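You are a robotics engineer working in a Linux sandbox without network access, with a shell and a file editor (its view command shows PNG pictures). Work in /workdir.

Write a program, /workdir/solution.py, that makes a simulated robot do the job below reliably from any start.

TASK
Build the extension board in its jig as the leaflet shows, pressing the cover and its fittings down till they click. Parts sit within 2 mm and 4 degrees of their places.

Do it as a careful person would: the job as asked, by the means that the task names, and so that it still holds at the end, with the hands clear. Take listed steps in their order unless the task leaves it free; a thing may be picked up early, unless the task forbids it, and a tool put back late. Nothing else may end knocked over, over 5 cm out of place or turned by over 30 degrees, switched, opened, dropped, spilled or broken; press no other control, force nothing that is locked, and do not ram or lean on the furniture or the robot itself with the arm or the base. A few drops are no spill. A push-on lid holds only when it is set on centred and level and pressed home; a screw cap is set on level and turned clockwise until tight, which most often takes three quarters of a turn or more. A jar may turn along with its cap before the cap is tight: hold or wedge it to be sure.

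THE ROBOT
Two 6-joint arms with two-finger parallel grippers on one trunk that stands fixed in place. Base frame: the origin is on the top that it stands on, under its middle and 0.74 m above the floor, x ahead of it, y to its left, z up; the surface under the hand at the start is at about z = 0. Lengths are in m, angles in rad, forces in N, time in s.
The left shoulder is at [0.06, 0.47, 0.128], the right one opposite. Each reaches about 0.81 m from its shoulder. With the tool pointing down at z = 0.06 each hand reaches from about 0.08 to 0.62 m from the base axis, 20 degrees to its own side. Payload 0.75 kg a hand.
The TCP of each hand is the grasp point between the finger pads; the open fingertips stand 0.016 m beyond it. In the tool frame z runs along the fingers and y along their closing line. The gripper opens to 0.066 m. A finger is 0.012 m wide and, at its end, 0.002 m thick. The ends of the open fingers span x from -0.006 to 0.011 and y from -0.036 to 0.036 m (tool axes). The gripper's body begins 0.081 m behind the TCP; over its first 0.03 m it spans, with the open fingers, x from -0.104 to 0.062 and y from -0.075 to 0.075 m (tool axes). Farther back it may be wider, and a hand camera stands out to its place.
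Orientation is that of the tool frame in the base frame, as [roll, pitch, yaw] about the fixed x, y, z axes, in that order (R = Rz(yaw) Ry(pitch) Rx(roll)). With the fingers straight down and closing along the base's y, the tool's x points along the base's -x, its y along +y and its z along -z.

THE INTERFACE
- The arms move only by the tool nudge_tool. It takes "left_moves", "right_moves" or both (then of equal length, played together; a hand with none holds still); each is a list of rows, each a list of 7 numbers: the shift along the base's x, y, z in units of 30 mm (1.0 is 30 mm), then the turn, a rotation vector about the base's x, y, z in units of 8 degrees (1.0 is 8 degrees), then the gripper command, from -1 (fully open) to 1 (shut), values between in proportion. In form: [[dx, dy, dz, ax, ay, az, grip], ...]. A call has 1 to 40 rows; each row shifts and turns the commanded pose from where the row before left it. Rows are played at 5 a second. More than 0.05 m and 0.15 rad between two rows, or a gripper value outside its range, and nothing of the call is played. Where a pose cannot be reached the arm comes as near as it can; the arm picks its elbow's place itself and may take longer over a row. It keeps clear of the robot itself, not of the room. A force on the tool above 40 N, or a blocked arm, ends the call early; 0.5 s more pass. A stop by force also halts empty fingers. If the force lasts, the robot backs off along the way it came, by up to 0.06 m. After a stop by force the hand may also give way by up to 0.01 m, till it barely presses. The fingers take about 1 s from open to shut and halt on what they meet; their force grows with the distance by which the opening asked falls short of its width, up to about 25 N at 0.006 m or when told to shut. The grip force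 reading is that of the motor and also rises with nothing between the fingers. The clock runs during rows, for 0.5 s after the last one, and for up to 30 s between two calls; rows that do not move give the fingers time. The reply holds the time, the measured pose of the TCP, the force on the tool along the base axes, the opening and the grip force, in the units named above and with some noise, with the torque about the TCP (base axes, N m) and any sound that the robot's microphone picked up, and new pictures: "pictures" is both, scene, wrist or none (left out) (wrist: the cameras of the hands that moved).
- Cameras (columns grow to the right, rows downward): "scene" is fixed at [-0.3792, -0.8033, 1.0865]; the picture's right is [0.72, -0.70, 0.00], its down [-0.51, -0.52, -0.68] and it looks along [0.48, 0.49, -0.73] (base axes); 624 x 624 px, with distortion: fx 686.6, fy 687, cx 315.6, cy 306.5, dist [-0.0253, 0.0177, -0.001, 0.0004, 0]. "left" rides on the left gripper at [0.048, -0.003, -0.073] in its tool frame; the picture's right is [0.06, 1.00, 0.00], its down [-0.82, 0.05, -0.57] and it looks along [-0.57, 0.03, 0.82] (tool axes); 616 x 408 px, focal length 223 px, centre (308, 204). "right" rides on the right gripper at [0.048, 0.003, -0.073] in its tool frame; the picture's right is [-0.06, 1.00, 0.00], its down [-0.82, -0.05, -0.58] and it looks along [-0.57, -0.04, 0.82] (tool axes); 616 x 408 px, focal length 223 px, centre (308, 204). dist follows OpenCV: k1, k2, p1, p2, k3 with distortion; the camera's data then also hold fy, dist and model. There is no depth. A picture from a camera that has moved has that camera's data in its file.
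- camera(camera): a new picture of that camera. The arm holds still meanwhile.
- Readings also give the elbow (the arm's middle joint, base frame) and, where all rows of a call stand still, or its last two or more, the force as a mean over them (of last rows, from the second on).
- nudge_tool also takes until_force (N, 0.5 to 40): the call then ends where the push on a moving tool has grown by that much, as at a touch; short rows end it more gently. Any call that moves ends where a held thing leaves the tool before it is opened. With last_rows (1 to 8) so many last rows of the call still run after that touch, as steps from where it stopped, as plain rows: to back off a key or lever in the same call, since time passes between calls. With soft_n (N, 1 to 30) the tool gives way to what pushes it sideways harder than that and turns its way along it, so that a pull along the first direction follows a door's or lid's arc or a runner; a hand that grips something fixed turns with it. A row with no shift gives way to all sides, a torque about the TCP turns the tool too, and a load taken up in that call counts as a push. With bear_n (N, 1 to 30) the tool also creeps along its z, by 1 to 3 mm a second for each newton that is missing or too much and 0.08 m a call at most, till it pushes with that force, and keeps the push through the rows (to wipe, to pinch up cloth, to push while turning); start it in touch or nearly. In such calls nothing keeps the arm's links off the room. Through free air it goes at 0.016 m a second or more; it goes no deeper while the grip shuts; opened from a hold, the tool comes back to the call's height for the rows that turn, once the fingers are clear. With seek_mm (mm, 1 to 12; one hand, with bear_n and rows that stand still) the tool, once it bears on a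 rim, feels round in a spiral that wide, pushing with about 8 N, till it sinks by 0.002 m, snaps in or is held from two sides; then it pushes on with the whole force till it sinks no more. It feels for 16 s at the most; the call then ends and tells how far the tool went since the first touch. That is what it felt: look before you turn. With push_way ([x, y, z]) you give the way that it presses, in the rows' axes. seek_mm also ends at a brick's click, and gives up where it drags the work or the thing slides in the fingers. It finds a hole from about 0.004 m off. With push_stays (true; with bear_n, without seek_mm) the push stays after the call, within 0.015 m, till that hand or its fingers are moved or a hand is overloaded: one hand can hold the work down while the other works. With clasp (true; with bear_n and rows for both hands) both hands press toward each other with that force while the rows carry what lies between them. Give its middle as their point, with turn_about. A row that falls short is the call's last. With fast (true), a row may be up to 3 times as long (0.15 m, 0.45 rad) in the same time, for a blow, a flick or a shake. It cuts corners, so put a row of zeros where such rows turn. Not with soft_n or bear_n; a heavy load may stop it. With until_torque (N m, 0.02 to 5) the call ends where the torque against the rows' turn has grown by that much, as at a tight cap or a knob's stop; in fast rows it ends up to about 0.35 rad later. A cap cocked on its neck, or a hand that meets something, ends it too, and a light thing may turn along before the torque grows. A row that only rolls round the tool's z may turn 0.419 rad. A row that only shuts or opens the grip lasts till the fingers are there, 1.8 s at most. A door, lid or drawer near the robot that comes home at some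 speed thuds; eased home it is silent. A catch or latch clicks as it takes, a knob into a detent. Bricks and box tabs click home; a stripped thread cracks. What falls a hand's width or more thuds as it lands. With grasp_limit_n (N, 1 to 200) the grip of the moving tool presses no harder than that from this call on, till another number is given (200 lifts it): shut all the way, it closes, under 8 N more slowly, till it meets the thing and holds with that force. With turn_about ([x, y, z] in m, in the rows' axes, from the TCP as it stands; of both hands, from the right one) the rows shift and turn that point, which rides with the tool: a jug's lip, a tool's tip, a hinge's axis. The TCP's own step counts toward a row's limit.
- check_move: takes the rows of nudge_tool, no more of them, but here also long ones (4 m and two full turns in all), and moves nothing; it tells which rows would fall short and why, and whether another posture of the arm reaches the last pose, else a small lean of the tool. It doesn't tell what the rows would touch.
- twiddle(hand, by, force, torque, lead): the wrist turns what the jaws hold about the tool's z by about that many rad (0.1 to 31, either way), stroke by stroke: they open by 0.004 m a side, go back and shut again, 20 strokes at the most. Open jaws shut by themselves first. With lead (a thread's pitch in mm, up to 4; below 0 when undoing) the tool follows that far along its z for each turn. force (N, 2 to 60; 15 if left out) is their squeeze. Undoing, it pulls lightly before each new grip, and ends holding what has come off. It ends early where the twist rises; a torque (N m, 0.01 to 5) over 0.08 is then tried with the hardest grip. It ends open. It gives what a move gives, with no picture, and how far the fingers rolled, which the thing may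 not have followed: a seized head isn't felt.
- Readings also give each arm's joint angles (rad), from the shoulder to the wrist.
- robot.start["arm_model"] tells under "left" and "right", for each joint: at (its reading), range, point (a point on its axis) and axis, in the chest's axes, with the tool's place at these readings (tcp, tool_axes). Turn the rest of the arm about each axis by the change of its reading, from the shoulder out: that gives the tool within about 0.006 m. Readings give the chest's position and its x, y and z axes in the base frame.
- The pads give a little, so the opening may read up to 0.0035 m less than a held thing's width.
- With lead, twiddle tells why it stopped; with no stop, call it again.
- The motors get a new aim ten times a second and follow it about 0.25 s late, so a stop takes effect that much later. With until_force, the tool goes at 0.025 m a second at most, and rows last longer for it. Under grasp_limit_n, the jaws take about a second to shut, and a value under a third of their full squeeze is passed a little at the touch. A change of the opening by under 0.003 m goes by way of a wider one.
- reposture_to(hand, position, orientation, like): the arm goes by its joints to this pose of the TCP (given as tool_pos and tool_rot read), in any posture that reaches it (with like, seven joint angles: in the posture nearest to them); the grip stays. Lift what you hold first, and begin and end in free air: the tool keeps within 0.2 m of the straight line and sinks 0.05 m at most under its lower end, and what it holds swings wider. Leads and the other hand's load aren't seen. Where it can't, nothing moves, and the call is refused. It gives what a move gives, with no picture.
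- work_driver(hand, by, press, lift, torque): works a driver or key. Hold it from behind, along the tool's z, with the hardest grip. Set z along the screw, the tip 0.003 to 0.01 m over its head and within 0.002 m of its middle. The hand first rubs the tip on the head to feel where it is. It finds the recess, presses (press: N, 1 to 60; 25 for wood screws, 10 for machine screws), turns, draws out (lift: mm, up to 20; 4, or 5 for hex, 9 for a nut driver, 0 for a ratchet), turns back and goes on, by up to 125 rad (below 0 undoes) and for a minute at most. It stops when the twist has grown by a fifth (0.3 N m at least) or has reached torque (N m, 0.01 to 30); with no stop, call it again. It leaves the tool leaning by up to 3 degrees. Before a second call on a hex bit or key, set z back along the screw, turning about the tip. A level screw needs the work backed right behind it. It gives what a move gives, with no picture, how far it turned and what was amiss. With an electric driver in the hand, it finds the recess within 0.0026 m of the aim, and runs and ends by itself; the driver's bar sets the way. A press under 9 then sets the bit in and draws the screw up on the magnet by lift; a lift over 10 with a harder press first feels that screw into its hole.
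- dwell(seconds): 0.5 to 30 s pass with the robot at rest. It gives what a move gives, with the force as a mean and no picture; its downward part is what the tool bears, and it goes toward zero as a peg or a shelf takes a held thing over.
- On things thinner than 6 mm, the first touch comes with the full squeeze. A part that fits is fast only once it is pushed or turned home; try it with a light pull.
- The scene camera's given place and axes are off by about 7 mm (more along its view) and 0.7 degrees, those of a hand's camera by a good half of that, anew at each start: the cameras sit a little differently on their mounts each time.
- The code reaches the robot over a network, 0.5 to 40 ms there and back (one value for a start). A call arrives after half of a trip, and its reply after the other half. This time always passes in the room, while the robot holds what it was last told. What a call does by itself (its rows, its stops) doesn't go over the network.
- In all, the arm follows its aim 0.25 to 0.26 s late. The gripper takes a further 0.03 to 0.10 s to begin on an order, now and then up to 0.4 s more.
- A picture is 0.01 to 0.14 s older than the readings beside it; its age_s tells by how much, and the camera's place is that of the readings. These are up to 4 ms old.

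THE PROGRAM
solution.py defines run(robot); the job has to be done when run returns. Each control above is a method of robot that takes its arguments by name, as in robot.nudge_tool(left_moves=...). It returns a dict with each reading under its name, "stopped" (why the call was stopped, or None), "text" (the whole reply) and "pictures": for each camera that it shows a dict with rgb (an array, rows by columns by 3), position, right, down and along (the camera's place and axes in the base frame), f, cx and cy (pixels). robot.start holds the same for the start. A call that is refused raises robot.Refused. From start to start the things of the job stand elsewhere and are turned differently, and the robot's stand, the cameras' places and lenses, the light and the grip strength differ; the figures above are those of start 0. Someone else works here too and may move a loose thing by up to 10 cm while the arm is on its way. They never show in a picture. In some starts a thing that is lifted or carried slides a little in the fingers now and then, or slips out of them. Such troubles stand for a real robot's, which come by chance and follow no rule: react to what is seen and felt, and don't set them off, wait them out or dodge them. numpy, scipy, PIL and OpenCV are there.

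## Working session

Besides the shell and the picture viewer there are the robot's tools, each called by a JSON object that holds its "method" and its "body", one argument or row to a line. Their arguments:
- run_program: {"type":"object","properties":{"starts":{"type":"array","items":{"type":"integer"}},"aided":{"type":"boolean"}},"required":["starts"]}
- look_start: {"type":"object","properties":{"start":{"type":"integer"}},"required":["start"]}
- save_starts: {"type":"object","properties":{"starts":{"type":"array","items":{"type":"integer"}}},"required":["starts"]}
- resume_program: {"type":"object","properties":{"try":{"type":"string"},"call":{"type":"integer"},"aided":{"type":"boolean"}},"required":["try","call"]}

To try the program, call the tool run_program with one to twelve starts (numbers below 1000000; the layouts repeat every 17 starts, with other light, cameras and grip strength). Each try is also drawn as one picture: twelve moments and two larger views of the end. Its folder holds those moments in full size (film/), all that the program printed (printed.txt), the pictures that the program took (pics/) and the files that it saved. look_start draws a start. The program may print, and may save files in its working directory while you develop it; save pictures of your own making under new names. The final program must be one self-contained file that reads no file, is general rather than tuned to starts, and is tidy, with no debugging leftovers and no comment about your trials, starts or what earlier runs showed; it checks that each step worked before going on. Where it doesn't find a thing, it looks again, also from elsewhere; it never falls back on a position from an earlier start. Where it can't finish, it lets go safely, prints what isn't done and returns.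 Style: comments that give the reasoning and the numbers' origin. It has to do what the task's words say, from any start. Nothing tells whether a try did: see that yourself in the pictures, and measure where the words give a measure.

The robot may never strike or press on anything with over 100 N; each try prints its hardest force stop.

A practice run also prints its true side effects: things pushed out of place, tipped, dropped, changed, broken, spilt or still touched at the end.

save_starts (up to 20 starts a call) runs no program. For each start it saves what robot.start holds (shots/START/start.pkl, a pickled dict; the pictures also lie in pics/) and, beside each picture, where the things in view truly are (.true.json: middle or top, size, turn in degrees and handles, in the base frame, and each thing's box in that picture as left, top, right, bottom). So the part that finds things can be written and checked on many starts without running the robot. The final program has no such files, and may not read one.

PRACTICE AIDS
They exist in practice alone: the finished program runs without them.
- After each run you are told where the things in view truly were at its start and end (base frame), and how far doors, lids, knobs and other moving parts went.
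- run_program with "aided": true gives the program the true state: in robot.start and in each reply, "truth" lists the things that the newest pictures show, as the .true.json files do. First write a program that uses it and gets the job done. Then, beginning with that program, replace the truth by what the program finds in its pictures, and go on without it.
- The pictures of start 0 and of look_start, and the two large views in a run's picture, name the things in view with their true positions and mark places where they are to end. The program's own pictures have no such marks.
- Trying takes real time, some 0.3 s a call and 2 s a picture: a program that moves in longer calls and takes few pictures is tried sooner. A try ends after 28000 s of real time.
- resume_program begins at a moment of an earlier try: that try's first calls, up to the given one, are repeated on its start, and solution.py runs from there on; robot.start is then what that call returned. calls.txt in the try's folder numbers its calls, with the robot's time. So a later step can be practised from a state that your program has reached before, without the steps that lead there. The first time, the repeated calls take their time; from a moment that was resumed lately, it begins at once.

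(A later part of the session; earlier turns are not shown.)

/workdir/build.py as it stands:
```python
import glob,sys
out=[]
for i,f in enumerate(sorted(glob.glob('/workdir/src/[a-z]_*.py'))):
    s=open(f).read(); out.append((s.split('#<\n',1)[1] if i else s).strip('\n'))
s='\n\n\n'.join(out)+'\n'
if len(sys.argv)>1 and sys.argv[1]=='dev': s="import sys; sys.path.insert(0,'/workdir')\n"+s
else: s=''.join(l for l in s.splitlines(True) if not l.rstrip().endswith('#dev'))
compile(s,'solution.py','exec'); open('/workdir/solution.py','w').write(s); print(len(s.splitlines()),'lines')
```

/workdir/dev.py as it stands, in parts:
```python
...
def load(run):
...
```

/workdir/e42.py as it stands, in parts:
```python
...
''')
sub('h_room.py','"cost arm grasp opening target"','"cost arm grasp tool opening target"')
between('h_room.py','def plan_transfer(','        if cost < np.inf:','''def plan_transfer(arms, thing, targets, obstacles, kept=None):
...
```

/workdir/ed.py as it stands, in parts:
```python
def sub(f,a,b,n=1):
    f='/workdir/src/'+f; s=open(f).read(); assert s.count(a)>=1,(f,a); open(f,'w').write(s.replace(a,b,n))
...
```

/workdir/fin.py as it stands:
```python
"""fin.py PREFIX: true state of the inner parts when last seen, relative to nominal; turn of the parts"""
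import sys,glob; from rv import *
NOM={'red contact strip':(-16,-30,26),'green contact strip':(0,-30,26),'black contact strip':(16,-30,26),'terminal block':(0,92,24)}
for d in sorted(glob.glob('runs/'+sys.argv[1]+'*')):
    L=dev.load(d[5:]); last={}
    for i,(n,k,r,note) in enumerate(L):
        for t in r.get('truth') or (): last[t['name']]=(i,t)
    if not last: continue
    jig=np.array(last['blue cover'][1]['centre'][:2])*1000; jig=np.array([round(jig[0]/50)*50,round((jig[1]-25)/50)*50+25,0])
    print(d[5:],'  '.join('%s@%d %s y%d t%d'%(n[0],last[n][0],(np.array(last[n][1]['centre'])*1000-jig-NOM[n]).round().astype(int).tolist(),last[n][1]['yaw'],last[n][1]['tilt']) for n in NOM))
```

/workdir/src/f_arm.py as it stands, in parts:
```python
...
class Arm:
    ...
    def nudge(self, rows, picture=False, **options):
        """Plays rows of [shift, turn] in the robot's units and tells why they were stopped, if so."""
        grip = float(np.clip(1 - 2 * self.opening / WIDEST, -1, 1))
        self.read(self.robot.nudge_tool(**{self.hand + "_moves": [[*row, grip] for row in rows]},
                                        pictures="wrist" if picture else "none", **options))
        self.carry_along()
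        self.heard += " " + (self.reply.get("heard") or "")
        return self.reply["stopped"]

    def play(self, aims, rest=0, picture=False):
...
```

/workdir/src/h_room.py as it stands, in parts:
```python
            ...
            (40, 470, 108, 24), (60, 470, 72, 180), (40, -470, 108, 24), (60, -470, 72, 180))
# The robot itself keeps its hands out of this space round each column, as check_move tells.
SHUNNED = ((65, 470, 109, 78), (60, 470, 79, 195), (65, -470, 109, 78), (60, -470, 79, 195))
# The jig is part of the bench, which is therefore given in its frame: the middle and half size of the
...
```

```bash
cd /workdir && cat src/k_job.py
```

```text
from j_lookout import *
#<
# ---------------------------------------------------------------------------------------------
# The job
# ---------------------------------------------------------------------------------------------

CELLS = np.stack(np.meshgrid(np.arange(-10, 670, 25), np.arange(-725, 740, 25), [10.0]), -1).reshape(-1, 3)
WORKABLE = 40  # a transfer that costs more would come within a millimetre or so of something


class Job:
    def __init__(self, robot):
        self.arms, self.room = [Arm(robot, hand) for hand in ("left", "right")], Room()
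        self.lookout, self.active = Lookout(self.arms, self.room), None
        self.unseen = np.ones(len(CELLS))  # how much each cell of the table is worth another look
        self.mishandled = 0                # parts taken but not seated since the last inspection
        self.latest = {}                   # each arm's last picture with nothing in its hand
        self.phase = 'start'  #dev

    # Getting about ---------------------------------------------------------------------------

    def travel(self, arm, goal, picture=False):
        if self.active not in (None, arm):
            self.park(self.active)
        self.active = arm
        points, skip = hand_points(arm.gap if arm.held else max(arm.gap, arm.opening)), []
        if arm.held:
            thing, in_tool = arm.held
            # It may pivot between the pads on the way, and the end of a long part then hangs low.
            load, skip = carry(in_tool, load_points(thing.kind)) - FINGERTIP, [thing]
            points = np.vstack([points] + [load @ rot(Y * angle * DEG) + FINGERTIP for angle in (-16, 0, 16)])
        arm.follow(plan_way(arm, arm.within_reach(goal), self.room.obstacles(skip), points), picture)

    def park(self, arm):
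        """Straight ahead of its own base, an arm is clear of the other one and of the leaflet."""
        self.travel(arm, pose((290, 480 * arm.side, 200), DOWN))
        self.active = None

    def rise(self, arm, height, picture=False):
        arm.move(arm.within_reach(raised(arm.tool, height)), picture=picture)

    # Looking ---------------------------------------------------------------------------------

    def coverage(self, camera, view):
        """How well each cell shows from there, with the gripper in the picture as in `view`."""
        uv = view.project(carry(inv(camera), CELLS))
        shown = np.mean([view.shows(uv + step) for step in ((0, 25), (0, -25), (25, 0), (-25, 0))], 0)
        return shown ** 2 * command(camera, CELLS) ** 2

    def look(self, arm, target=None):
        view = self.latest[arm] = arm.view()
        self.lookout.observe(view, target)
        self.unseen *= 1 - 0.8 * self.coverage(view.camera, view)
        return view

    def explore(self):
        """Takes the picture that shows most of what has been seen least."""
        self.phase = 'explore'  #dev
        obstacles, options = self.room.obstacles(), []
        self.unseen *= self.room.holds(CELLS)
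        # Till the leaflet is found, the hands stay farther back than they started.
        front = 600 if self.room.loose(LEAFLET) else 280
        for arm, waist, radius, yaw in itertools.product(
                self.arms, range(-90, 31, 15), (230, 330, 430), range(0, 360, 45)):
            place = arm.shoulder * [1, 1, 0] + rot(Z * waist * DEG * arm.side) @ [radius, 0, 230]
            T = pose(place, rot(Z * yaw * DEG) @ DOWN)
            if place[0] < front and place[1] * arm.side > 60 and arm.spare(T) > 0.1:
                worth = self.unseen @ self.coverage(T @ arm.mount, self.latest[arm])
                options.append((worth * (1 if arm is self.active else 0.6), arm, T))
        for _, arm, T in sorted(options, key=lambda option: -option[0]):
            if obstacles.gaps(carry(T, hand_points(WIDEST))).min() > NEAR - 1:
                self.travel(arm, T, picture=True)
                self.look(arm)
                return

    def look_down(self, arm, place, height, yaw):
        """Brings the hand over a place, turned as nearly as can be by `yaw`, and returns its arm."""
        obstacles = self.room.obstacles()
        for turn in sorted(np.arange(-5, 7) * 30 * DEG, key=abs):
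            T = pose(np.r_[place[:2], height], rot(Z * (yaw + turn)) @ DOWN) @ pose(-15 * X)
            T = arm.within_reach(T)
            if arm.spare(T) > 0.05 and obstacles.gaps(carry(T, hand_points(WIDEST))).min() > 12:
                self.travel(arm, T, picture=True)
                break
        return arm

    def look_across(self, T, kind, avoid=None):
        """Goes where the camera best shows the height of both ends of a part, and returns that arm.

        With `avoid`, the camera comes to stand at least 80 mm from that place.
        """
        half = (kind.mesh.high - kind.mesh.low) / 2
        axis = np.eye(3)[half[:2].argmax()]
        ends = carry(T, (kind.mesh.high + kind.mesh.low) / 2 + np.outer([-1, 1], axis * half))
        along, obstacles, options = (ends[1] - ends[0]) / np.linalg.norm(ends[1] - ends[0]), self.room.obstacles(), []
        for arm, yaw, lean, distance in itertools.product(self.arms, range(0, 360, 15), (0, 12, 24, 36), (125, 150, 190, 240)):
            # The part is to show in the upper half of the picture, which the fingers leave free.
            turn = pose(turn=rot(Z * yaw * DEG) @ DOWN @ rot(-Y * lean * DEG))
            tool = pose(ends.mean(0) - carry(turn @ arm.mount, distance * np.array([0, -0.33, 0.94]))) @ turn
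            camera, view = tool @ arm.mount, self.latest[arm]
            uv, higher, farther = (view.project(carry(inv(camera), ends + step)) for step in (0, Z, along))
            a, b = higher - uv, farther - uv
            worth = (np.abs(a[:, 0] * b[:, 1] - a[:, 1] * b[:, 0]) / np.linalg.norm(b, axis=1)).min()  # px for each mm
            if ((np.abs(uv - [308, 90]) < [270, 75]).all()
                    and (avoid is None or np.linalg.norm(camera[:3, 3] - avoid) > 80)):
                options.append((worth * (1 if arm is self.active else 0.6), arm, tool))
        for _, arm, tool in sorted(options, key=lambda option: -option[0]):
            points = carry(tool, hand_points(WIDEST))
            if (arm.spare(tool) > 0.12 and arm.spare(raised(tool, 30)) > 0.05 and points[:, 2].min() > CRUISE - 5
                    and obstacles.gaps(points).min() > NEAR - 3):
                arm.opening = WIDEST
                self.travel(arm, tool, picture=True)
                return arm
        return self.look_down(self.active, T[:3, 3], 140, 0)

    def hunt(self, kind, T):
        """Looks closely for a missing part round a pose, from up to three sides."""
        # It may have been moved by up to 100 mm from there, or have fallen and bounced.
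        distance = np.linalg.norm((CELLS - T[:3, 3])[:, :2], axis=1)
        self.unseen = np.maximum(self.unseen, 0.02 + 5 * np.exp(-0.5 * (distance / 80) ** 2))
        arm = min(self.arms, key=lambda arm: np.linalg.norm(arm.shoulder - T[:3, 3]) - 100 * (arm is self.active))
        for height, turn in ((110, QUARTER), (130, 0), (170, -QUARTER)):
            if self.lacking([kind]):
                self.phase = 'hunt'  #dev
                arm.opening = WIDEST
                self.look(self.look_down(arm, T[:3, 3], height + kind.radius / 2, yaw_of(T) + turn))

    def find(self, kind):
        """The loose parts of a kind. A missing one is sought where it was, in its rack, then all over."""
        if kind in self.lookout.gone:
            self.hunt(kind, self.lookout.gone.pop(kind))
        for rack in self.room.loose(RACKS.get(kind)):
            self.hunt(kind, rack.T)
        for looks in range(25):
            things = sorted(self.room.loose(kind), key=lambda thing: -thing.merit)[:COUNTS[kind]]
            if things and (looks > 8 or not self.lacking([kind])):
                return things
            if looks == 2:
                self.lookout.fallen.add(kind)
            self.explore()
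        raise Setback(f"the {kind.name} cannot be found")

    def lacking(self, kinds):
        return [kind for kind in kinds if sum(thing.kind is kind for thing in self.room.things) < COUNTS[kind]]

    def survey(self):
        for arm in self.arms:
            self.lookout.see_fingers(arm)
            self.look(arm)
            for opening in (40, 14):
                arm.grip(opening, picture=True)
                self.lookout.see_fingers(arm)
            self.latest[arm] = arm.view()
        for arm in self.arms:
            self.park(arm)
        for _ in range(20):
            if not self.lacking([JIG, LEAFLET]):
                break
            self.explore()
        else:
            raise Setback("the jig or the leaflet cannot be found")
        jig = self.lookout.jig
        self.room.things = [thing for thing in self.room.things
                            if not thing.kind.grips or self.room.holds(thing.T[None, :3, 3])]
        for arm in self.arms:
            # Close views of the jig from two sides tie both arms to it.
            self.phase = 'jig'  #dev
            for aside, height, yaw in ((150, 190, 20), (130, 140, 70)):
                T = pose(jig.T[:3, 3] + [-20, aside * arm.side, height], rot(-Z * yaw * DEG * arm.side) @ DOWN)
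                self.travel(arm, T, picture=True)
                self.look(arm)
        self.lookout.tied = True
        for _ in range(16):
            if not self.lacking([kind for kind, _ in STEPS]):
                break
            self.explore()

    # Picking up ------------------------------------------------------------------------------

    def plan(self, thing, place, kept=None):
        """A transfer to its place if that can be done; else to a free spot, upright if possible."""
        kind, obstacles, best = thing.kind, self.room.obstacles([thing]), NO_TRANSFER
        if thing.rest.upright and place is not None:
            seats = [self.lookout.board @ place @ turn for turn in kind.symmetries]
            best = plan_transfer(self.arms, thing, seats, obstacles, kept)
        sides = [rest for rest in rests_of(kind) if rest.sideways and not thing.rest.upright]
        for rests, turns in ((rests_of(kind)[:1], kind.symmetries[:1]), (sides, kind.symmetries)):
            if best.cost > WORKABLE:
                spots = [T @ turn for rest in rests for T in self.room.free_spots(thing, rest) for turn in turns]
                other = plan_transfer(self.arms, thing, spots, obstacles, kept)
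                best = other if other.cost < best.cost / 2 else best
        return best

    def on_board(self, thing):
        return self.room.height(thing.T[None, :3, 3], thing.kind)[0] > SHELL_TOP - 2

    def choose(self, kind, place):
        things = self.find(kind)

        def urgency(thing):
            """One that lies on the board is in the way of the others. Else the most awkward goes
            first, while there is most room round its place."""
            if self.on_board(thing):
                return 1000 - np.linalg.norm((thing.T - self.lookout.board @ place)[:3, 3])
            cost = self.plan(thing, place).cost
            return cost if cost < WORKABLE else -min(cost, 1e9)

        return max(things, key=urgency) if len(things) > 1 else things[0]

    def approach(self, thing, place):
        """Looks at a thing from above, then from close by, planning anew after each picture."""
        kind, plan, view, sent, wary = thing.kind, None, None, None, True
        if thing.doubt is not None or kind is SWITCH:  # a tilt, also the rocker's, shows only from the side
            self.phase = 'side'  #dev
            self.look(self.look_across(thing.T, kind), thing)
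        for _ in range(10):
            if thing not in self.room.things:
                raise Setback(f"the {kind.name} is not where it was")
            plan = self.plan(thing, place, plan)
            if plan.cost > (10 * WORKABLE if view else np.finfo(float).max):
                self.lookout.forget(thing)
                raise Setback(f"the {kind.name} cannot be taken where it lies")
            arm, T = plan.arm, plan.tool
            trace('plan', kind.name, arm.hand, plan.cost, plan.opening, thing.T[:3, 3], tw(inv(pose(turn=DOWN)) @ plan.grasp.tool), plan.target[:3, 3])  #dev
            if (T @ arm.mount)[2, 2] > -0.5:  # the camera would look along the table
                T = pose(carry(T, FINGERTIP), rot(Z * yaw_of(T @ pose(turn=DOWN))) @ DOWN) @ pose(-FINGERTIP)
            obstacles, points = self.room.obstacles(), hand_points(plan.opening)
            close = max((arm.within_reach(raised(T, headroom(thing, T) + height)) for height in range(8, 80, 10)),
                        key=lambda station: min(obstacles.gaps(carry(station, points)).min(), 3))
            # The camera looks back past the fingers, so a long part shows whole only from ahead.
            high = arm.within_reach(raised(close, 42) if kind.radius < 100 else raised(close, 90) @ pose(60 * X))
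            if arm.spare(high) < 0 or obstacles.gaps(carry(high, points)).min() < 8:
                high = arm.within_reach(raised(close, 42))
            is_high, is_close = (view and view.arm is arm and (apart(station, sent) < [18, 10 * DEG]).all()
                                 for station in (high, close))
            if is_close and (thing.confirmed[0] is view or not wary):
                return plan
            wary = wary and not is_close  # what the close picture does not confirm is looked at once more
            self.phase = 'close' if is_high else 'hover'  #dev
            arm.opening, sent = plan.opening, close if is_high else high
            if is_high:
                arm.move(close, picture=True)
            else:
                self.travel(arm, high, picture=True)
            view = self.look(arm, thing)
            if not is_high and thing.confirmed[0] is not view and thing in self.room.things:
                self.lookout.forget(thing)
        raise Setback(f"the pictures disagree about the {kind.name}")

    def pick(self, thing, plan):
        kind, arm, grasp, goal = thing.kind, plan.arm, plan.grasp, plan.tool
        above = headroom(thing, goal)
        self.phase = 'descend'  #dev
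        arm.opening = plan.opening
        if apart(arm.tool, goal)[1] > 12 * DEG:
            self.travel(arm, raised(goal, above + 25))
        arm.home_in(raised(goal, above + 4), 1, FINGERTIP)
        if arm.lower((arm.tool - goal)[2, 3], 8) > 3.5:
            raise Setback(f"the fingers do not get down beside the {kind.name}")
        arm.grip(0)
        trace('grasp', arm.gap, tw(inv(goal) @ arm.tool), truth_of(thing, arm.reply))  #dev
        if abs(arm.gap + 1 - grasp.width) > 2.5:  # the pads give by about 1 mm
            self.lookout.fallen.add(kind)
            raise Setback(f"the {kind.name} is not between the fingers")
        # The pads centre the part and lay it flat between them; the rest of the miss remains.
        tips = pose(FINGERTIP)
        miss = to_twist(inv(arm.tool @ tips) @ goal @ tips) * [1, 0, 1, 0, 1, 0]
        arm.held, arm.width = (thing, tips @ from_twist(miss) @ inv(grasp.tool @ tips)), arm.gap
        arm.anchor, thing.sighting, thing.distance = inv(arm.mount) @ arm.held[1], None, np.inf
        self.phase = 'lift'  #dev
        self.rise(arm, 35, picture=True)
        self.lookout.see_in_hand(arm)

    # Putting down ----------------------------------------------------------------------------

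    def let_go(self, arm):
        self.phase = 'open'  #dev
        obstacles = self.room.obstacles(arm.held[:1] if arm.held else ())
        arm.opening, arm.held = arm.gap, None
        arm.grip(obstacles.opening(arm.tool, round(arm.gap + 1))[1])

    def set_down(self, arm, target=None):
        """Puts the held part on the table, at `target` or at a free spot, to be taken afresh."""
        self.phase = 'aside'  #dev
        thing, in_tool = arm.held
        obstacles = self.room.obstacles([thing])
        if target is None:
            spots = self.room.free_spots(thing, thing.rest)
            costs = [strain(arm, T @ inv(in_tool)) + obstacles.crowding(carry(T @ inv(in_tool), hand_points(arm.gap + 8)))
                     + np.linalg.norm((T - thing.T)[:2, 3]) / 200 for T in spots]
            if min(costs, default=np.inf) == np.inf:
                raise Setback(f"there is no free spot for the {thing.kind.name}")
            target = spots[np.argmin(costs)]
        self.travel(arm, raised(target, 30) @ inv(in_tool), picture=True)
        self.lookout.see_in_hand(arm)
        goal = target @ inv(arm.held[1])
        arm.home_in(raised(goal, 7), 2.5)
        arm.lower((arm.tool - goal)[2, 3] + 0.5)
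        self.let_go(arm)
        thing.rest, turn = max(itertools.product(rests_of(thing.kind), thing.kind.symmetries),
                               key=lambda pair: pair[0].T[2, :3] @ (target @ pair[1])[2, :3])
        x, y, _, yaw = thing.rest.place(thing.T @ turn)
        thing.T, thing.doubt, thing.lead = flat(x, y, 0, yaw) @ thing.rest.T, None, 0
        thing.distance = 300
        self.lookout.fallen.add(thing.kind)
        self.rise(arm, headroom(thing, arm.tool) + 25)

    def insert(self, arm, place):
        """Lowers the held part into its place, to just short of its catch if it has one."""
        thing, lookout = arm.held[0], self.lookout
        kind = thing.kind

        def over(height):
            return lookout.board @ raised(place, height) @ inv(arm.held[1])

        def offset():
            return (inv(lookout.board @ place) @ thing.T)[:3, 3]

        def inside():
            return latched(arm.heard) or offset()[2] < kind.proud and np.hypot(*offset()[:2]) < 4

        def take_aim(pushed=False):
            lookout.see_in_hand(arm, pushed)
            lookout.register(arm.view())

        self.phase = 'carry'  #dev
        self.travel(arm, over(kind.depth + 25), picture=True)
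        take_aim()
        for attempt in range(3):
            self.phase = 'near'  #dev
            arm.move(over(kind.depth + 11), picture=True)
            take_aim(pushed=attempt > 0)
            self.phase = 'insert'  #dev
            arm.home_in(over(kind.depth + 3.5), 0.35, arm.held[1][:3, 3])
            trace('over', tw(inv(lookout.board @ place) @ thing.T))  #dev
            arm.lower(offset()[2] - 2.5 * kind.clicks)
            trace('in', tw(inv(lookout.board @ place) @ thing.T), arm.heard.split(), truth_of(thing, arm.reply))  #dev
            if not inside():
                arm.seek()
                trace('in', tw(inv(lookout.board @ place) @ thing.T), arm.heard.split(), truth_of(thing, arm.reply))  #dev
            if inside():
                return
            trace('EV blocked', kind.name)  #dev
            self.rise(arm, 22)
        raise Setback(f"the {kind.name} does not go in")

    def press(self, arm, thing, turn):
        """Presses on a part with the shut fingers, ever harder, till it is heard to snap in."""
        self.phase = 'press'  #dev
        top = carry(thing.T, [-16 * (thing.kind is COVER), 0, thing.kind.top])  # a bar between two windows
        touch = pose(top, turn) @ pose(-FINGERTIP)
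        if np.linalg.norm((touch - arm.tool)[:3, 3]) > 70 or arm is not self.active:
            self.travel(arm, raised(touch, 25))
        arm.grip(0)
        arm.home_in(raised(touch, 9), 1)
        arm.lower((arm.tool - touch)[2, 3] - 2)
        aim = arm.aim
        for force in (3, 7, 11, 16, 0, 7, 16, 22):
            arm.play([arm.pushed(aim, force)], 2)
            trace('press', force, carry(inv(thing.T) @ arm.tool, FINGERTIP) - [0, 0, thing.kind.top], arm.heard.split())  #dev
            if latched(arm.heard):
                break
        arm.play([aim], 1)
        arm.move(arm.within_reach(raised(touch, 35)))

    def verify(self, arm, thing):
        """Whether a part lies in its place. If it has no click to prove that, it is seen from the side."""
        self.phase = 'verify'  #dev
        if thing.kind.clicks and self.lookout.in_place(arm.view(), thing):
            return True
        view = self.look_across(thing.T, thing.kind).view()
        return (self.lookout.in_place(view, thing)
                or self.lookout.in_place(self.look_across(thing.T, thing.kind, view.camera[:3, 3]).view(), thing))

    def seat(self, arm, thing, place):
        """Leaves a part in its place, checks that it lies there, and presses it home."""
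        kind = thing.kind
        self.let_go(arm)
        thing.seat, thing.T, left = place, self.lookout.board @ place, arm.tool
        try:
            self.phase = 'verify'  #dev
            self.rise(arm, headroom(thing, left) + 15, picture=kind.clicks)
            if not latched(arm.heard) and not self.verify(arm, thing):
                raise Setback(f"the {kind.name} does not lie in its place")
            if kind.clicks and not latched(arm.heard):
                self.press(arm, thing, left[:3, :3])
                if not latched(arm.heard):
                    raise Setback(f"the {kind.name} does not click")
        except Setback:
            self.lookout.unseat(thing)
            raise

    def inspect(self):
        """Strips and terminal block only lie in the shell, so a knock may have moved any of them."""
        for thing in self.room.built():
            if thing.kind is not SHELL and not self.verify(self.active, thing):
                self.lookout.unseat(thing)
                raise Setback(f"the {thing.kind.name} has come out of its place")
        self.mishandled = 0

    # The steps -------------------------------------------------------------------------------

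    def pending(self):
        """The steps whose places are still empty."""
        return [(kind, place) for kind, place in STEPS if not any(
            thing.kind is kind and apart(thing.seat, place)[0] < 1 for thing in self.room.built())]

    def build_in(self):
        """Does the first step that is still to be done."""
        kind, place = self.pending()[0]
        self.kind = kind.name  #dev
        thing = self.choose(kind, place)
        uncovered = not any(other.kind is COVER for other in self.room.built())
        if uncovered and (kind is COVER or self.mishandled) and not self.on_board(thing):
            self.inspect()
        # A cover that has failed to go on is put aside, to show what is under it.
        plan = self.approach(thing, None if kind is COVER and self.on_board(thing) else place)
        self.mishandled += 1
        self.pick(thing, plan)
        arm, seat = plan.arm, inv(self.lookout.board) @ plan.target
        if np.linalg.norm((seat - place)[:3, 3]) > 10:
            self.set_down(arm, plan.target)
            raise Setback(f"the {kind.name} had to be put down and taken another way")
        place, arm.heard = turned_like(kind, place, seat), ""
        try:
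            self.insert(arm, place)
        except Setback:
            # One that slips out just over its place may have dropped into it.
            if arm.holds() or np.linalg.norm((thing.T - self.lookout.board @ place)[:2, 3]) > 5:
                raise
        self.seat(arm, thing, place)
        self.mishandled -= 1
        if not self.room.loose(kind) or COUNTS[kind] == 1:
            self.lookout.fallen.discard(kind)
        if sum(other.kind is kind for other in self.room.built()) == COUNTS[kind]:
            self.room.things = [other for other in self.room.things if other not in self.room.loose(kind)]

    def recover(self):
        """Empties the hand, gets it clear and looks at what has become of the part."""
        self.phase = 'recover'  #dev
        arm = self.active
        if arm is None:
            return
        if arm.holds():
            self.rise(arm, 25)
            return self.set_down(arm)
        thing = arm.held and arm.held[0]
        if arm.opening == 0:
            self.let_go(arm)
        self.rise(arm, max(75 - arm.tool[2, 3], 15))
        if thing:
            self.lookout.forget(thing)
            self.lookout.fallen.add(thing.kind)
        else:
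            self.look(arm)

    def attempt(self, step, tries):
        """Tries a step, recovering from each setback. Returns the last one if it never succeeds."""
        trouble = None
        for arm in self.arms:
            arm.mishaps.clear()
        tries = min(tries, 10)  #dev
        for _ in range(tries):
            trace('==', self.kind, self.arms[0].reply['time'])  #dev
            try:
                if trouble:
                    self.recover()
                return step()
            except (Setback, self.arms[0].robot.Refused) as setback:
                trace('EV setback', self.kind, self.phase, setback)  #dev
                trouble = setback
                if self.active:
                    self.active.mishaps.append(self.active.tool)
        return trouble

    def stand_clear(self):
        if self.active and self.active.held:
            self.recover()
        if self.active:
            self.park(self.active)

    def run(self):
        trouble = self.attempt(self.survey, 3)
        for _ in range(len(STEPS) + 6):  # a few may have to be done again
            if self.pending() and not trouble:
                self.kind = self.pending()[0][0].name  #dev
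                trouble = self.attempt(self.build_in, 14)
        self.kind = 'end'  #dev
        self.attempt(self.stand_clear, 3)
        if self.pending():
            print(f"Stopped because {trouble or 'parts keep coming out'}.",
                  "Not built in:", ", ".join(kind.name for kind, _ in self.pending()))


def headroom(thing, tool):
    """How far the fingertips have to rise from a tool pose to be over a thing's top."""
    top = carry(thing.T, thing.kind.mesh.corners)[:, 2].max()
    return top - carry(tool, FINGERTIP)[2] + 5 * np.sin(tilt_of(tool))


def latched(heard):
    """A catch snaps as it takes, and pops if it lets go again."""
    return heard.rfind("snap") > heard.rfind("pop")


def run(robot):
    return devrun(robot, Job)  #dev
    Job(robot).run()
from dev import devrun  #dev
```

```bash
cd /workdir && ls runs | tail -20; grep -l "robot's body" runs/*/calls.txt 2>/dev/null | head; cat dev.py | head -80; cat ev.sh
```

```text
032_start100
032_start101
032_start102
032_start103
032_start104
032_start105
033_start72
033_start73
033_start74
033_start75
033_start76
033_start77
033_start78
033_start79
034_start75
034_start76
034_start77
034_start78
034_start80
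034_start81
"""Development helpers: logging proxy."""
import pickle, time, copy, numpy as np
class Logged:
    def __init__(s,robot):
        s._r=robot; s.Refused=robot.Refused; s.start=robot.start; s.log=[('start',{},s._slim(robot.start),None)]; s.note=None
    def _slim(s,r):
        r=dict(r)
        if r.get('pictures'):
            import cv2
            r['pictures']={c:{**{a:b for a,b in p.items() if a!='rgb'},'png':cv2.imencode('.png',np.ascontiguousarray(p['rgb']))[1]} for c,p in r['pictures'].items()}
        return r
    def __getattr__(s,n):
        def f(**k):
            try: r=s._drop(k) if n=='nudge_tool' and s._due(k) else getattr(s._r,n)(**k)
            except s.Refused as e:
                s.log.append((n,k,{'refused':str(e)},None)); raise
            s.log.append((n,copy.deepcopy(k),s._slim(r),copy.deepcopy(s.note() if callable(s.note) else s.note))); return r
        return f
    def _due(s,k):
        job=s.__dict__.get('job')
        if not job or job.phase!='carry' or not job.active.held or job.active.hand+'_moves' not in k: return False
        step=13-len(job.pending())
        if step not in s.drops: return False
        s.drops.remove(step); return True
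    def _drop(s,k):
        """test of the recovery: the fingers open somewhere on the way"""
        key=s.job.active.hand+'_moves'; rows=k[key]; n=int(s.rng.integers(1,len(rows)+1))
        g=max(1-2*(s.job.active.gap+12)/66,-1)
        s._r.nudge_tool(**{key:rows[:n]},pictures='none'); s._r.nudge_tool(**{key:[[0]*6+[g]]*4},pictures='none')
        r=dict(s._r.nudge_tool(**{key:[[0]*6+[1]]*6},pictures='none')); r['stopped']=f'dropped for test in row {n} of {len(rows)}'
        return r
    def save(s): pickle.dump(s.log,open('log.pkl','wb'))
def load(run):
    import cv2
    L=pickle.load(open(f'/workdir/runs/{run}/log.pkl','rb'))
    class P(dict):
        def __missing__(s,k):
            if k=='rgb': return cv2.imdecode(s['png'],1)
            raise KeyError(k)
    for n,k,r,_ in L:
        if r.get('pictures'): r['pictures']={c:P(p) for c,p in r['pictures'].items()}
    return L
TRACE=[None,None]
def fmt(a):
    if isinstance(a,(float,np.floating)): return '%.2f'%a
    if isinstance(a,np.ndarray): return '['+' '.join('%.1f'%x for x in a.ravel())+']'
    if isinstance(a,(tuple,list)): return '('+' '.join(fmt(x) for x in a)+')'
    return str(a)
def trace(*a):
    if TRACE[0]: print(len(TRACE[1].log)-1,*[fmt(x) for x in a],file=TRACE[0],flush=True)
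def tw(T):
    from scipy.spatial.transform import Rotation
    return np.r_[T[:3,3],Rotation.from_matrix(T[:3,:3]).as_rotvec(degrees=True)]
def devrun(robot,Job):
    import traceback
    robot=Logged(robot); TRACE[:]=open('trace.txt','w'),robot; t0=time.process_time()
    try:
        s=Job(robot); s.kind='survey'
        import os
        if os.path.exists('/workdir/inject.txt'):
            count,*steps=map(int,open('/workdir/inject.txt').read().split())
            robot.rng=np.random.default_rng(int(robot.start['pictures']['left']['rgb'].sum())); robot.job=s
            robot.drops=list(robot.rng.choice(steps,count,replace=False))
        robot.note=lambda:(s.kind,s.phase,[(x.kind.name,x.T.copy(),x.seat) for x in s.room.things],[(a.offsets,a.mount,a.held and a.held[1],a.stand) for a in s.arms])
        s.run()
    except BaseException: trace('EV crash',traceback.format_exc()); print('crash')
    finally: trace('end',time.process_time()-t0); robot.save()
NAMES={'shell':'white lower shell','red strip':'red contact strip','green strip':'green contact strip','black strip':'black contact strip','cover':'blue cover','socket':'socket insert','switch':'switch module'}
def truth_of(thing,reply):
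    """truth minus belief of a thing: centre (base axes), yaw, true tilt"""
    k=thing.kind; c=thing.T[:3,:3]@((k.mesh.low+k.mesh.high)/2)+thing.T[:3,3]
    ts=[t for t in reply.get('truth') or () if t['name']==NAMES.get(k.name,k.name)]
    if not ts: return None
    t=min(ts,key=lambda t:np.linalg.norm(1000*np.array(t['centre'])-c)); T=thing.T
    per=360/k.turns; y=(t['yaw']-np.degrees(np.arctan2(T[1,0]-T[0,1],T[0,0]+T[1,1]))+per/2)%per-per/2
    return np.r_[1000*np.array(t['centre'])-c,y*(k.turns<3),t['tilt'],np.degrees(np.arccos(min(T[2,2],1)))]
#!/bin/bash
# ev.sh RUNPREFIX : events of each start
for d in /workdir/runs/$1*; do echo "## $(basename $d) $(grep -c '==' $d/trace.txt) steps, last: $(grep '==' $d/trace.txt | tail -1) $(tail -1 $d/trace.txt) $(cat $d/printed.txt | head -2 | cut -c1-150)"; grep -E "^[0-9]+ (EV|lost)|Error|^  File" $d/trace.txt | grep -v "${3:-zzzz}" | cut -c1-150 | head -${2:-14}; done
```

```bash
cd /workdir && export OMP_NUM_THREADS=1 && python - <<'E'
import pickle,glob
for r in sorted(glob.glob('runs/03[34]*')):
    L=pickle.load(open(r+'/log.pkl','rb'))
    for i,(n,k,rep,_) in enumerate(L):
        t=rep.get('text','')
        if "robot's body" in t or 'as near as' in t or 'short' in t:
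            ls=[l for l in t.split('\n') if 'body' in l or 'near' in l or 'short' in l]
            print(r,i,rep.get('stopped'),ls[0][:260])
E
```

```text
runs/033_start75 424 None left hand out of reach, approached as far as the arm can: row 5 (row 5: joint 6 at its end (1 is at the shoulder); short by 0.001 m and 0.07 rad)
runs/034_start75 110 None left hand out of reach, approached as far as the arm can: row 15 (row 15: the arm would meet the robot's body; short by 0.012 m and 0.0 rad)
runs/034_start75 112 None left hand out of reach, approached as far as the arm can: row 1 (row 1: the arm would meet the robot's body; short by 0.008 m and 0.0 rad)
runs/034_start75 113 None left hand out of reach, approached as far as the arm can: row 1 (row 1: the arm would meet the robot's body; short by 0.016 m and 0.017 rad)
runs/034_start75 114 None left hand out of reach, approached as far as the arm can: row 1 (row 1: the arm would meet the robot's body; short by 0.016 m and 0.017 rad)
runs/034_start75 115 None left hand out of reach, approached as far as the arm can: row 1 (row 1: the arm would meet the robot's body; short by 0.025 m and 0.0 rad)
runs/034_start75 120 None left hand out of reach, approached as far as the arm can: row 23 (row 23: the arm would meet the robot's body; short by 0.014 m and 0.0 rad)
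runs/034_start75 121 None left hand out of reach, approached as far as the arm can: row 2 (row 2: the arm would meet the robot's body; short by 0.007 m and 0.0 rad)
runs/034_start75 122 None left hand out of reach, approached as far as the arm can: row 1 (row 1: the arm would meet the robot's body; short by 0.043 m and 0.0 rad)
```

```bash
cd /workdir && export OMP_NUM_THREADS=1 && python - <<'E'
from ed import *
sub('h_room','''# The robot itself keeps its hands out of this space round each column, as check_move tells.
SHUNNED = ((65, 470, 109, 78), (60, 470, 79, 195), (65, -470, 109, 78), (60, -470, 79, 195))''','''# The robot itself keeps its hands out of this space round each column, as check_move tells; the upper
# part is 6 mm wider, because the aim leads the hand by about that much.
SHUNNED = ((65, 470, 109, 78), (60, 470, 85, 195), (65, -470, 109, 78), (60, -470, 85, 195))''',1)
sub('f_arm','''        self.heard += " " + (self.reply.get("heard") or "")
''','''        self.heard += " " + (self.reply.get("heard") or "")
        self.adrift |= "out of reach" in self.reply["text"]  # the next row starts from where it got to
''',1)
E
cat ed.py; grep -n "adrift" src/*.py
```

```text
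def sub(f,a,b,n=1):
    f='/workdir/src/'+f; s=open(f).read(); assert s.count(a)>=1,(f,a); open(f,'w').write(s.replace(a,b,n))
def between(f,a,b,new):
    f='/workdir/src/'+f; s=open(f).read(); i=s.index(a); j=s.index(b,i) if b else len(s); open(f,'w').write(s[:i]+new+s[j:])
src/f_arm.py:48:        self.adrift = False         # whether the robot has changed its aim by itself
src/f_arm.py:120:                self.aim, self.ways, self.adrift = self.q - sag(self.q), np.zeros(6), True
src/f_arm.py:123:                self.adrift = True
src/f_arm.py:137:        if self.adrift or np.abs(wrap(path[-1] - self.q)).max() > 0.08:
src/f_arm.py:138:            trace('EV adrift', 1000 * wrap(path[-1] - self.q))  #dev
src/f_arm.py:139:            self.aim, self.adrift = aim_for(self.q, self.ways), False
src/f_arm.py:176:                self.adrift = True
src/f_arm.py:196:        self.aim, self.ways, self.adrift = self.q, np.zeros(6), TrueTraceback (most recent call last):
  File "<stdin>", line 2, in <module>
  File "/workdir/ed.py", line 2, in sub
    f='/workdir/src/'+f; s=open(f).read(); assert s.count(a)>=1,(f,a); open(f,'w').write(s.replace(a,b,n))
                           ~~~~^^^
FileNotFoundError: [Errno 2] No such file or directory: '/workdir/src/h_room'
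```

```bash
cd /workdir && export OMP_NUM_THREADS=1 && python - <<'E'
from ed import *
sub('h_room.py','''# The robot itself keeps its hands out of this space round each column, as check_move tells.
SHUNNED = ((65, 470, 109, 78), (60, 470, 79, 195), (65, -470, 109, 78), (60, -470, 79, 195))''','''# The robot itself keeps its hands out of this space round each column, as check_move tells; the upper
# part is 6 mm wider, because the aim leads the hand by about that much.
SHUNNED = ((65, 470, 109, 78), (60, 470, 85, 195), (65, -470, 109, 78), (60, -470, 85, 195))''',1)
sub('f_arm.py','''        self.heard += " " + (self.reply.get("heard") or "")
''','''        self.heard += " " + (self.reply.get("heard") or "")
        self.adrift |= "out of reach" in self.reply["text"]  # the next row starts from where it got to
''',1)
E
mv inject.txt inject.some; python build.py dev; wc -l solution.py
```

```text
2343 lines
2343 solution.py
```

{"method": "run_program", "body": {
  "starts": [75,58,92,109],
  "aided": true
}}

```text
start 75: the program ran to its end; ended at 929 s after 363 calls; force stops 0; side effects: none; picture: runs/035_start75/film.png
truly, at the start (base frame, m): white lower shell middle [0.207, 0.357, 0.011], turned -86.0 degrees; red contact strip middle [0.23, -0.275, 0.017], turned -90.0 degrees; green contact strip middle [0.336, -0.508, 0.012], turned 171.0 degrees; black contact strip middle [0.115, -0.191, 0.012], turned -162.0 degrees; terminal block middle [0.094, 0.352, 0.01], turned -64.0 degrees; blue cover middle [0.303, 0.077, 0.014], turned -84.0 degrees; socket insert middle [0.528, -0.289, 0.01], turned 16.0 degrees; socket insert middle [0.056, -0.321, 0.01], turned -70.0 degrees; socket insert middle [0.32, -0.111, 0.01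], turned 174.0 degrees; socket insert middle [0.268, -0.414, 0.01], turned -95.0 degrees; switch module middle [0.398, 0.431, 0.011], turned 64.0 degrees; fuse holder middle [0.372, 0.257, 0.011], turned 136.0 degrees; pilot lens middle [0.119, 0.173, 0.01], turned 45.0 degrees; leaflet middle [0.512, 0.025, 0.133], turned -88.0 degrees; strip stand middle [0.23, -0.275, 0.006], turned -90.0 degrees; small parts stand middle [0.305, 0.395, 0.007], turned -90.0 degrees
truly, at the end (base frame, m): white lower shell middle [0.2, 0.027, 0.021], turned -90.0 degrees; blue cover middle [0.2, 0.025, 0.036], turned -90.0 degrees; socket insert middle [0.2, 0.018, 0.049], turned -90.0 degrees; socket insert middle [0.2, 0.064, 0.049], turned -90.0 degrees; socket insert middle [0.2, -0.074, 0.049], turned -90.0 degrees; socket insert middle [0.2, -0.028, 0.049], turned -90.0 degrees; switch module middle [0.201, 0.104, 0.051], turned -90.0 degrees; fuse holder middle [0.187, 0.135, 0.052], turned -5.0 degrees; pilot lens middle [0.214, 0.134, 0.051], turned -34.0 degrees; small parts stand middle [0.305, 0.395, 0.007], turned -90.0 degrees; strip stand middle [0.23, -0.276, 0.006], turned -90.0 degrees

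start 58: the program ran to its end; ended at 886 s after 381 calls; force stops 0; side effects: none; picture: runs/035_start58/film.png
truly, at the start (base frame, m): white lower shell middle [0.207, 0.357, 0.011], turned -86.0 degrees; red contact strip middle [0.23, -0.275, 0.017], turned -90.0 degrees; green contact strip middle [0.336, -0.508, 0.012], turned 171.0 degrees; black contact strip middle [0.115, -0.191, 0.012], turned -162.0 degrees; terminal block middle [0.094, 0.352, 0.01], turned -64.0 degrees; blue cover middle [0.303, 0.077, 0.014], turned -84.0 degrees; socket insert middle [0.528, -0.289, 0.01], turned 16.0 degrees; socket insert middle [0.056, -0.321, 0.01], turned -70.0 degrees; socket insert middle [0.32, -0.111, 0.01], turned 174.0 degrees; socket insert middle [0.268, -0.414, 0.01], turned -95.0 degrees; switch module middle [0.398, 0.431, 0.011], turned 64.0 degrees; fuse holder middle [0.372, 0.257, 0.011], turned 136.0 degrees; pilot lens middle [0.119, 0.173, 0.01], turned 45.0 degrees; leaflet middle [0.512, 0.025, 0.133], turned -88.0 degrees; strip stand middle [0.23, -0.275, 0.006], turned -90.0 degrees; small parts stand middle [0.305, 0.395, 0.007], turned -90.0 degrees
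truly, at the end (base frame, m): white lower shell middle [0.2, 0.026, 0.021], turned -90.0 degrees; blue cover middle [0.2, 0.025, 0.036], turned -90.0 degrees; socket insert middle [0.2, 0.018, 0.049], turned -90.0 degrees; socket insert middle [0.2, 0.064, 0.049], turned -90.0 degrees; socket insert middle [0.2, -0.074, 0.049], turned -90.0 degrees; socket insert middle [0.2, -0.028, 0.049], turned -90.0 degrees; switch module middle [0.201, 0.104, 0.051], turned -90.0 degrees; fuse holder middle [0.187, 0.134, 0.052], turned 32.0 degrees; pilot lens middle [0.214, 0.134, 0.051], turned -35.0 degrees; small parts stand middle [0.305, 0.395, 0.007], turned -90.0 degrees; strip stand middle [0.23, -0.277, 0.006], turned -90.0 degrees

start 92: the program ran to its end; ended at 826 s after 333 calls; force stops 0; side effects: none; picture: runs/035_start92/film.png
truly, at the start (base frame, m): white lower shell middle [0.207, 0.357, 0.011], turned -86.0 degrees; red contact strip middle [0.23, -0.275, 0.017], turned -90.0 degrees; green contact strip middle [0.336, -0.507, 0.012], turned 171.0 degrees; black contact strip middle [0.115, -0.191, 0.012], turned -162.0 degrees; terminal block middle [0.093, 0.352, 0.01], turned -64.0 degrees; blue cover middle [0.303, 0.077, 0.014], turned -84.0 degrees; socket insert middle [0.528, -0.289, 0.01], turned 16.0 degrees; socket insert middle [0.056, -0.321, 0.01], turned -70.0 degrees; socket insert middle [0.32, -0.111, 0.01], turned 174.0 degrees; socket insert middle [0.268, -0.414, 0.01], turned -95.0 degrees; switch module middle [0.398, 0.431, 0.011], turned 64.0 degrees; fuse holder middle [0.372, 0.257, 0.011], turned 136.0 degrees; pilot lens middle [0.119, 0.173, 0.01], turned 45.0 degrees; leaflet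 middle [0.512, 0.025, 0.133], turned -88.0 degrees; strip stand middle [0.23, -0.275, 0.006], turned -90.0 degrees; small parts stand middle [0.305, 0.395, 0.007], turned -90.0 degrees
truly, at the end (base frame, m): white lower shell middle [0.2, 0.027, 0.021], turned -90.0 degrees; blue cover middle [0.2, 0.026, 0.036], turned -90.0 degrees; socket insert middle [0.2, 0.019, 0.049], turned -90.0 degrees; socket insert middle [0.2, 0.065, 0.049], turned -90.0 degrees; socket insert middle [0.2, -0.073, 0.049], turned -90.0 degrees; socket insert middle [0.2, -0.027, 0.049], turned -90.0 degrees; switch module middle [0.201, 0.105, 0.052], turned -91.0 degrees; fuse holder middle [0.187, 0.135, 0.052], turned -109.0 degrees; pilot lens middle [0.214, 0.134, 0.051], turned -34.0 degrees; small parts stand middle [0.305, 0.395, 0.007], turned -90.0 degrees; strip stand middle [0.23, -0.275, 0.006], turned -90.0 degrees

start 109: the program ran to its end; ended at 999 s after 400 calls; force stops 0; side effects: none; picture: runs/035_start109/film.png
truly, at the start (base frame, m): white lower shell middle [0.207, 0.357, 0.011], turned -86.0 degrees; red contact strip middle [0.23, -0.275, 0.017], turned -90.0 degrees; green contact strip middle [0.336, -0.507, 0.012], turned 171.0 degrees; black contact strip middle [0.115, -0.191, 0.012], turned -162.0 degrees; terminal block middle [0.093, 0.352, 0.01], turned -64.0 degrees; blue cover middle [0.303, 0.077, 0.014], turned -84.0 degrees; socket insert middle [0.528, -0.289, 0.01], turned 16.0 degrees; socket insert middle [0.056, -0.321, 0.01], turned -70.0 degrees; socket insert middle [0.32, -0.111, 0.01], turned 174.0 degrees; socket insert middle [0.268, -0.414, 0.01], turned -95.0 degrees; switch module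 middle [0.398, 0.431, 0.011], turned 64.0 degrees; fuse holder middle [0.372, 0.257, 0.011], turned 136.0 degrees; pilot lens middle [0.119, 0.173, 0.01], turned 45.0 degrees; leaflet middle [0.512, 0.025, 0.133], turned -88.0 degrees; strip stand middle [0.23, -0.275, 0.006], turned -90.0 degrees; small parts stand middle [0.305, 0.395, 0.007], turned -90.0 degrees
truly, at the end (base frame, m): white lower shell middle [0.201, 0.027, 0.021], turned -90.0 degrees; blue cover middle [0.201, 0.026, 0.036], turned -90.0 degrees; socket insert middle [0.201, 0.019, 0.049], turned -90.0 degrees; socket insert middle [0.201, 0.065, 0.049], turned -90.0 degrees; socket insert middle [0.2, -0.073, 0.049], turned -90.0 degrees; socket insert middle [0.201, -0.027, 0.049], turned -89.0 degrees; switch module middle [0.201, 0.105, 0.051], turned -90.0 degrees; fuse holder middle [0.187, 0.135, 0.052], turned -106.0 degrees; pilot lens middle [0.214, 0.135, 0.051], turned -41.0 degrees; small parts stand middle [0.305, 0.395, 0.007], turned -90.0 degrees; strip stand middle [0.231, -0.278, 0.006], turned -90.0 degrees
```

```bash
cd /workdir && export OMP_NUM_THREADS=1 && bash ev.sh 035 30 "EV seek\|EV slid" && python fin.py 035
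```

```text
## 035_start109 17 steps, last: 399 == end 991.40 400 end 90.99 
84 EV setback green strip verify the green strip does not lie in its place
86 lost to overlap green strip [200.8 -3.6 14.0]
107 EV adrift [-6.0 -12.2 12.8 -2.8 2.9 -4.3]
120 EV setback black strip carry the right arm was stopped in row 8 (right hand): the held thing left the tool; the commanded pose is now the measured
122 EV adrift [0.9 4.7 -7.8 -2.1 1.7 1.2]
278 EV adrift [-0.9 -16.9 16.5 5.5 -5.4 -8.4]
## 035_start58 16 steps, last: 380 == end 878.10 381 end 73.85 
99 lost to overlap pilot lens [120.5 174.4 0.0]
131 lost to overlap pilot lens [121.3 172.9 0.0]
186 EV adrift [0.4 12.2 29.3 -0.7 -9.8 -1.6]
211 EV adrift [0.1 10.3 20.9 -1.7 -5.9 -1.3]
252 lost socket -0.57 1.00 [321.4 -110.8 0.0]
252 EV setback socket close the socket is not where it was
## 035_start75 15 steps, last: 362 == end 921.70 363 end 86.74 
23 lost switch 0.45 1.00 [406.4 434.9 0.0]
89 EV adrift [-10.9 -0.7 10.6 -3.4 23.7 -1.3]
114 lost to overlap pilot lens [119.8 173.4 0.0]
## 035_start92 15 steps, last: 332 == end 817.80 333 end 75.36 
035_start109 r@400 [0, 0, 0] y-90 t0  g@400 [0, 1, 0] y-90 t0  b@400 [0, 1, 0] y-90 t0  t@400 [0, 1, 0] y-90 t0
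035_start58 r@381 [0, 0, 0] y-90 t0  g@381 [0, -1, 0] y-90 t0  b@381 [0, -1, 0] y-90 t0  t@381 [0, -1, 0] y-90 t0
035_start75 r@363 [0, 1, 0] y-90 t0  g@363 [0, 1, 0] y-90 t0  b@363 [0, 0, 0] y-90 t0  t@363 [1, 0, 0] y-90 t0
035_start92 r@333 [0, 0, 0] y-90 t0  g@333 [0, 0, 0] y-90 t0  b@333 [0, 0, 0] y-90 t0  t@333 [0, 0, 0] y-90 t0
```

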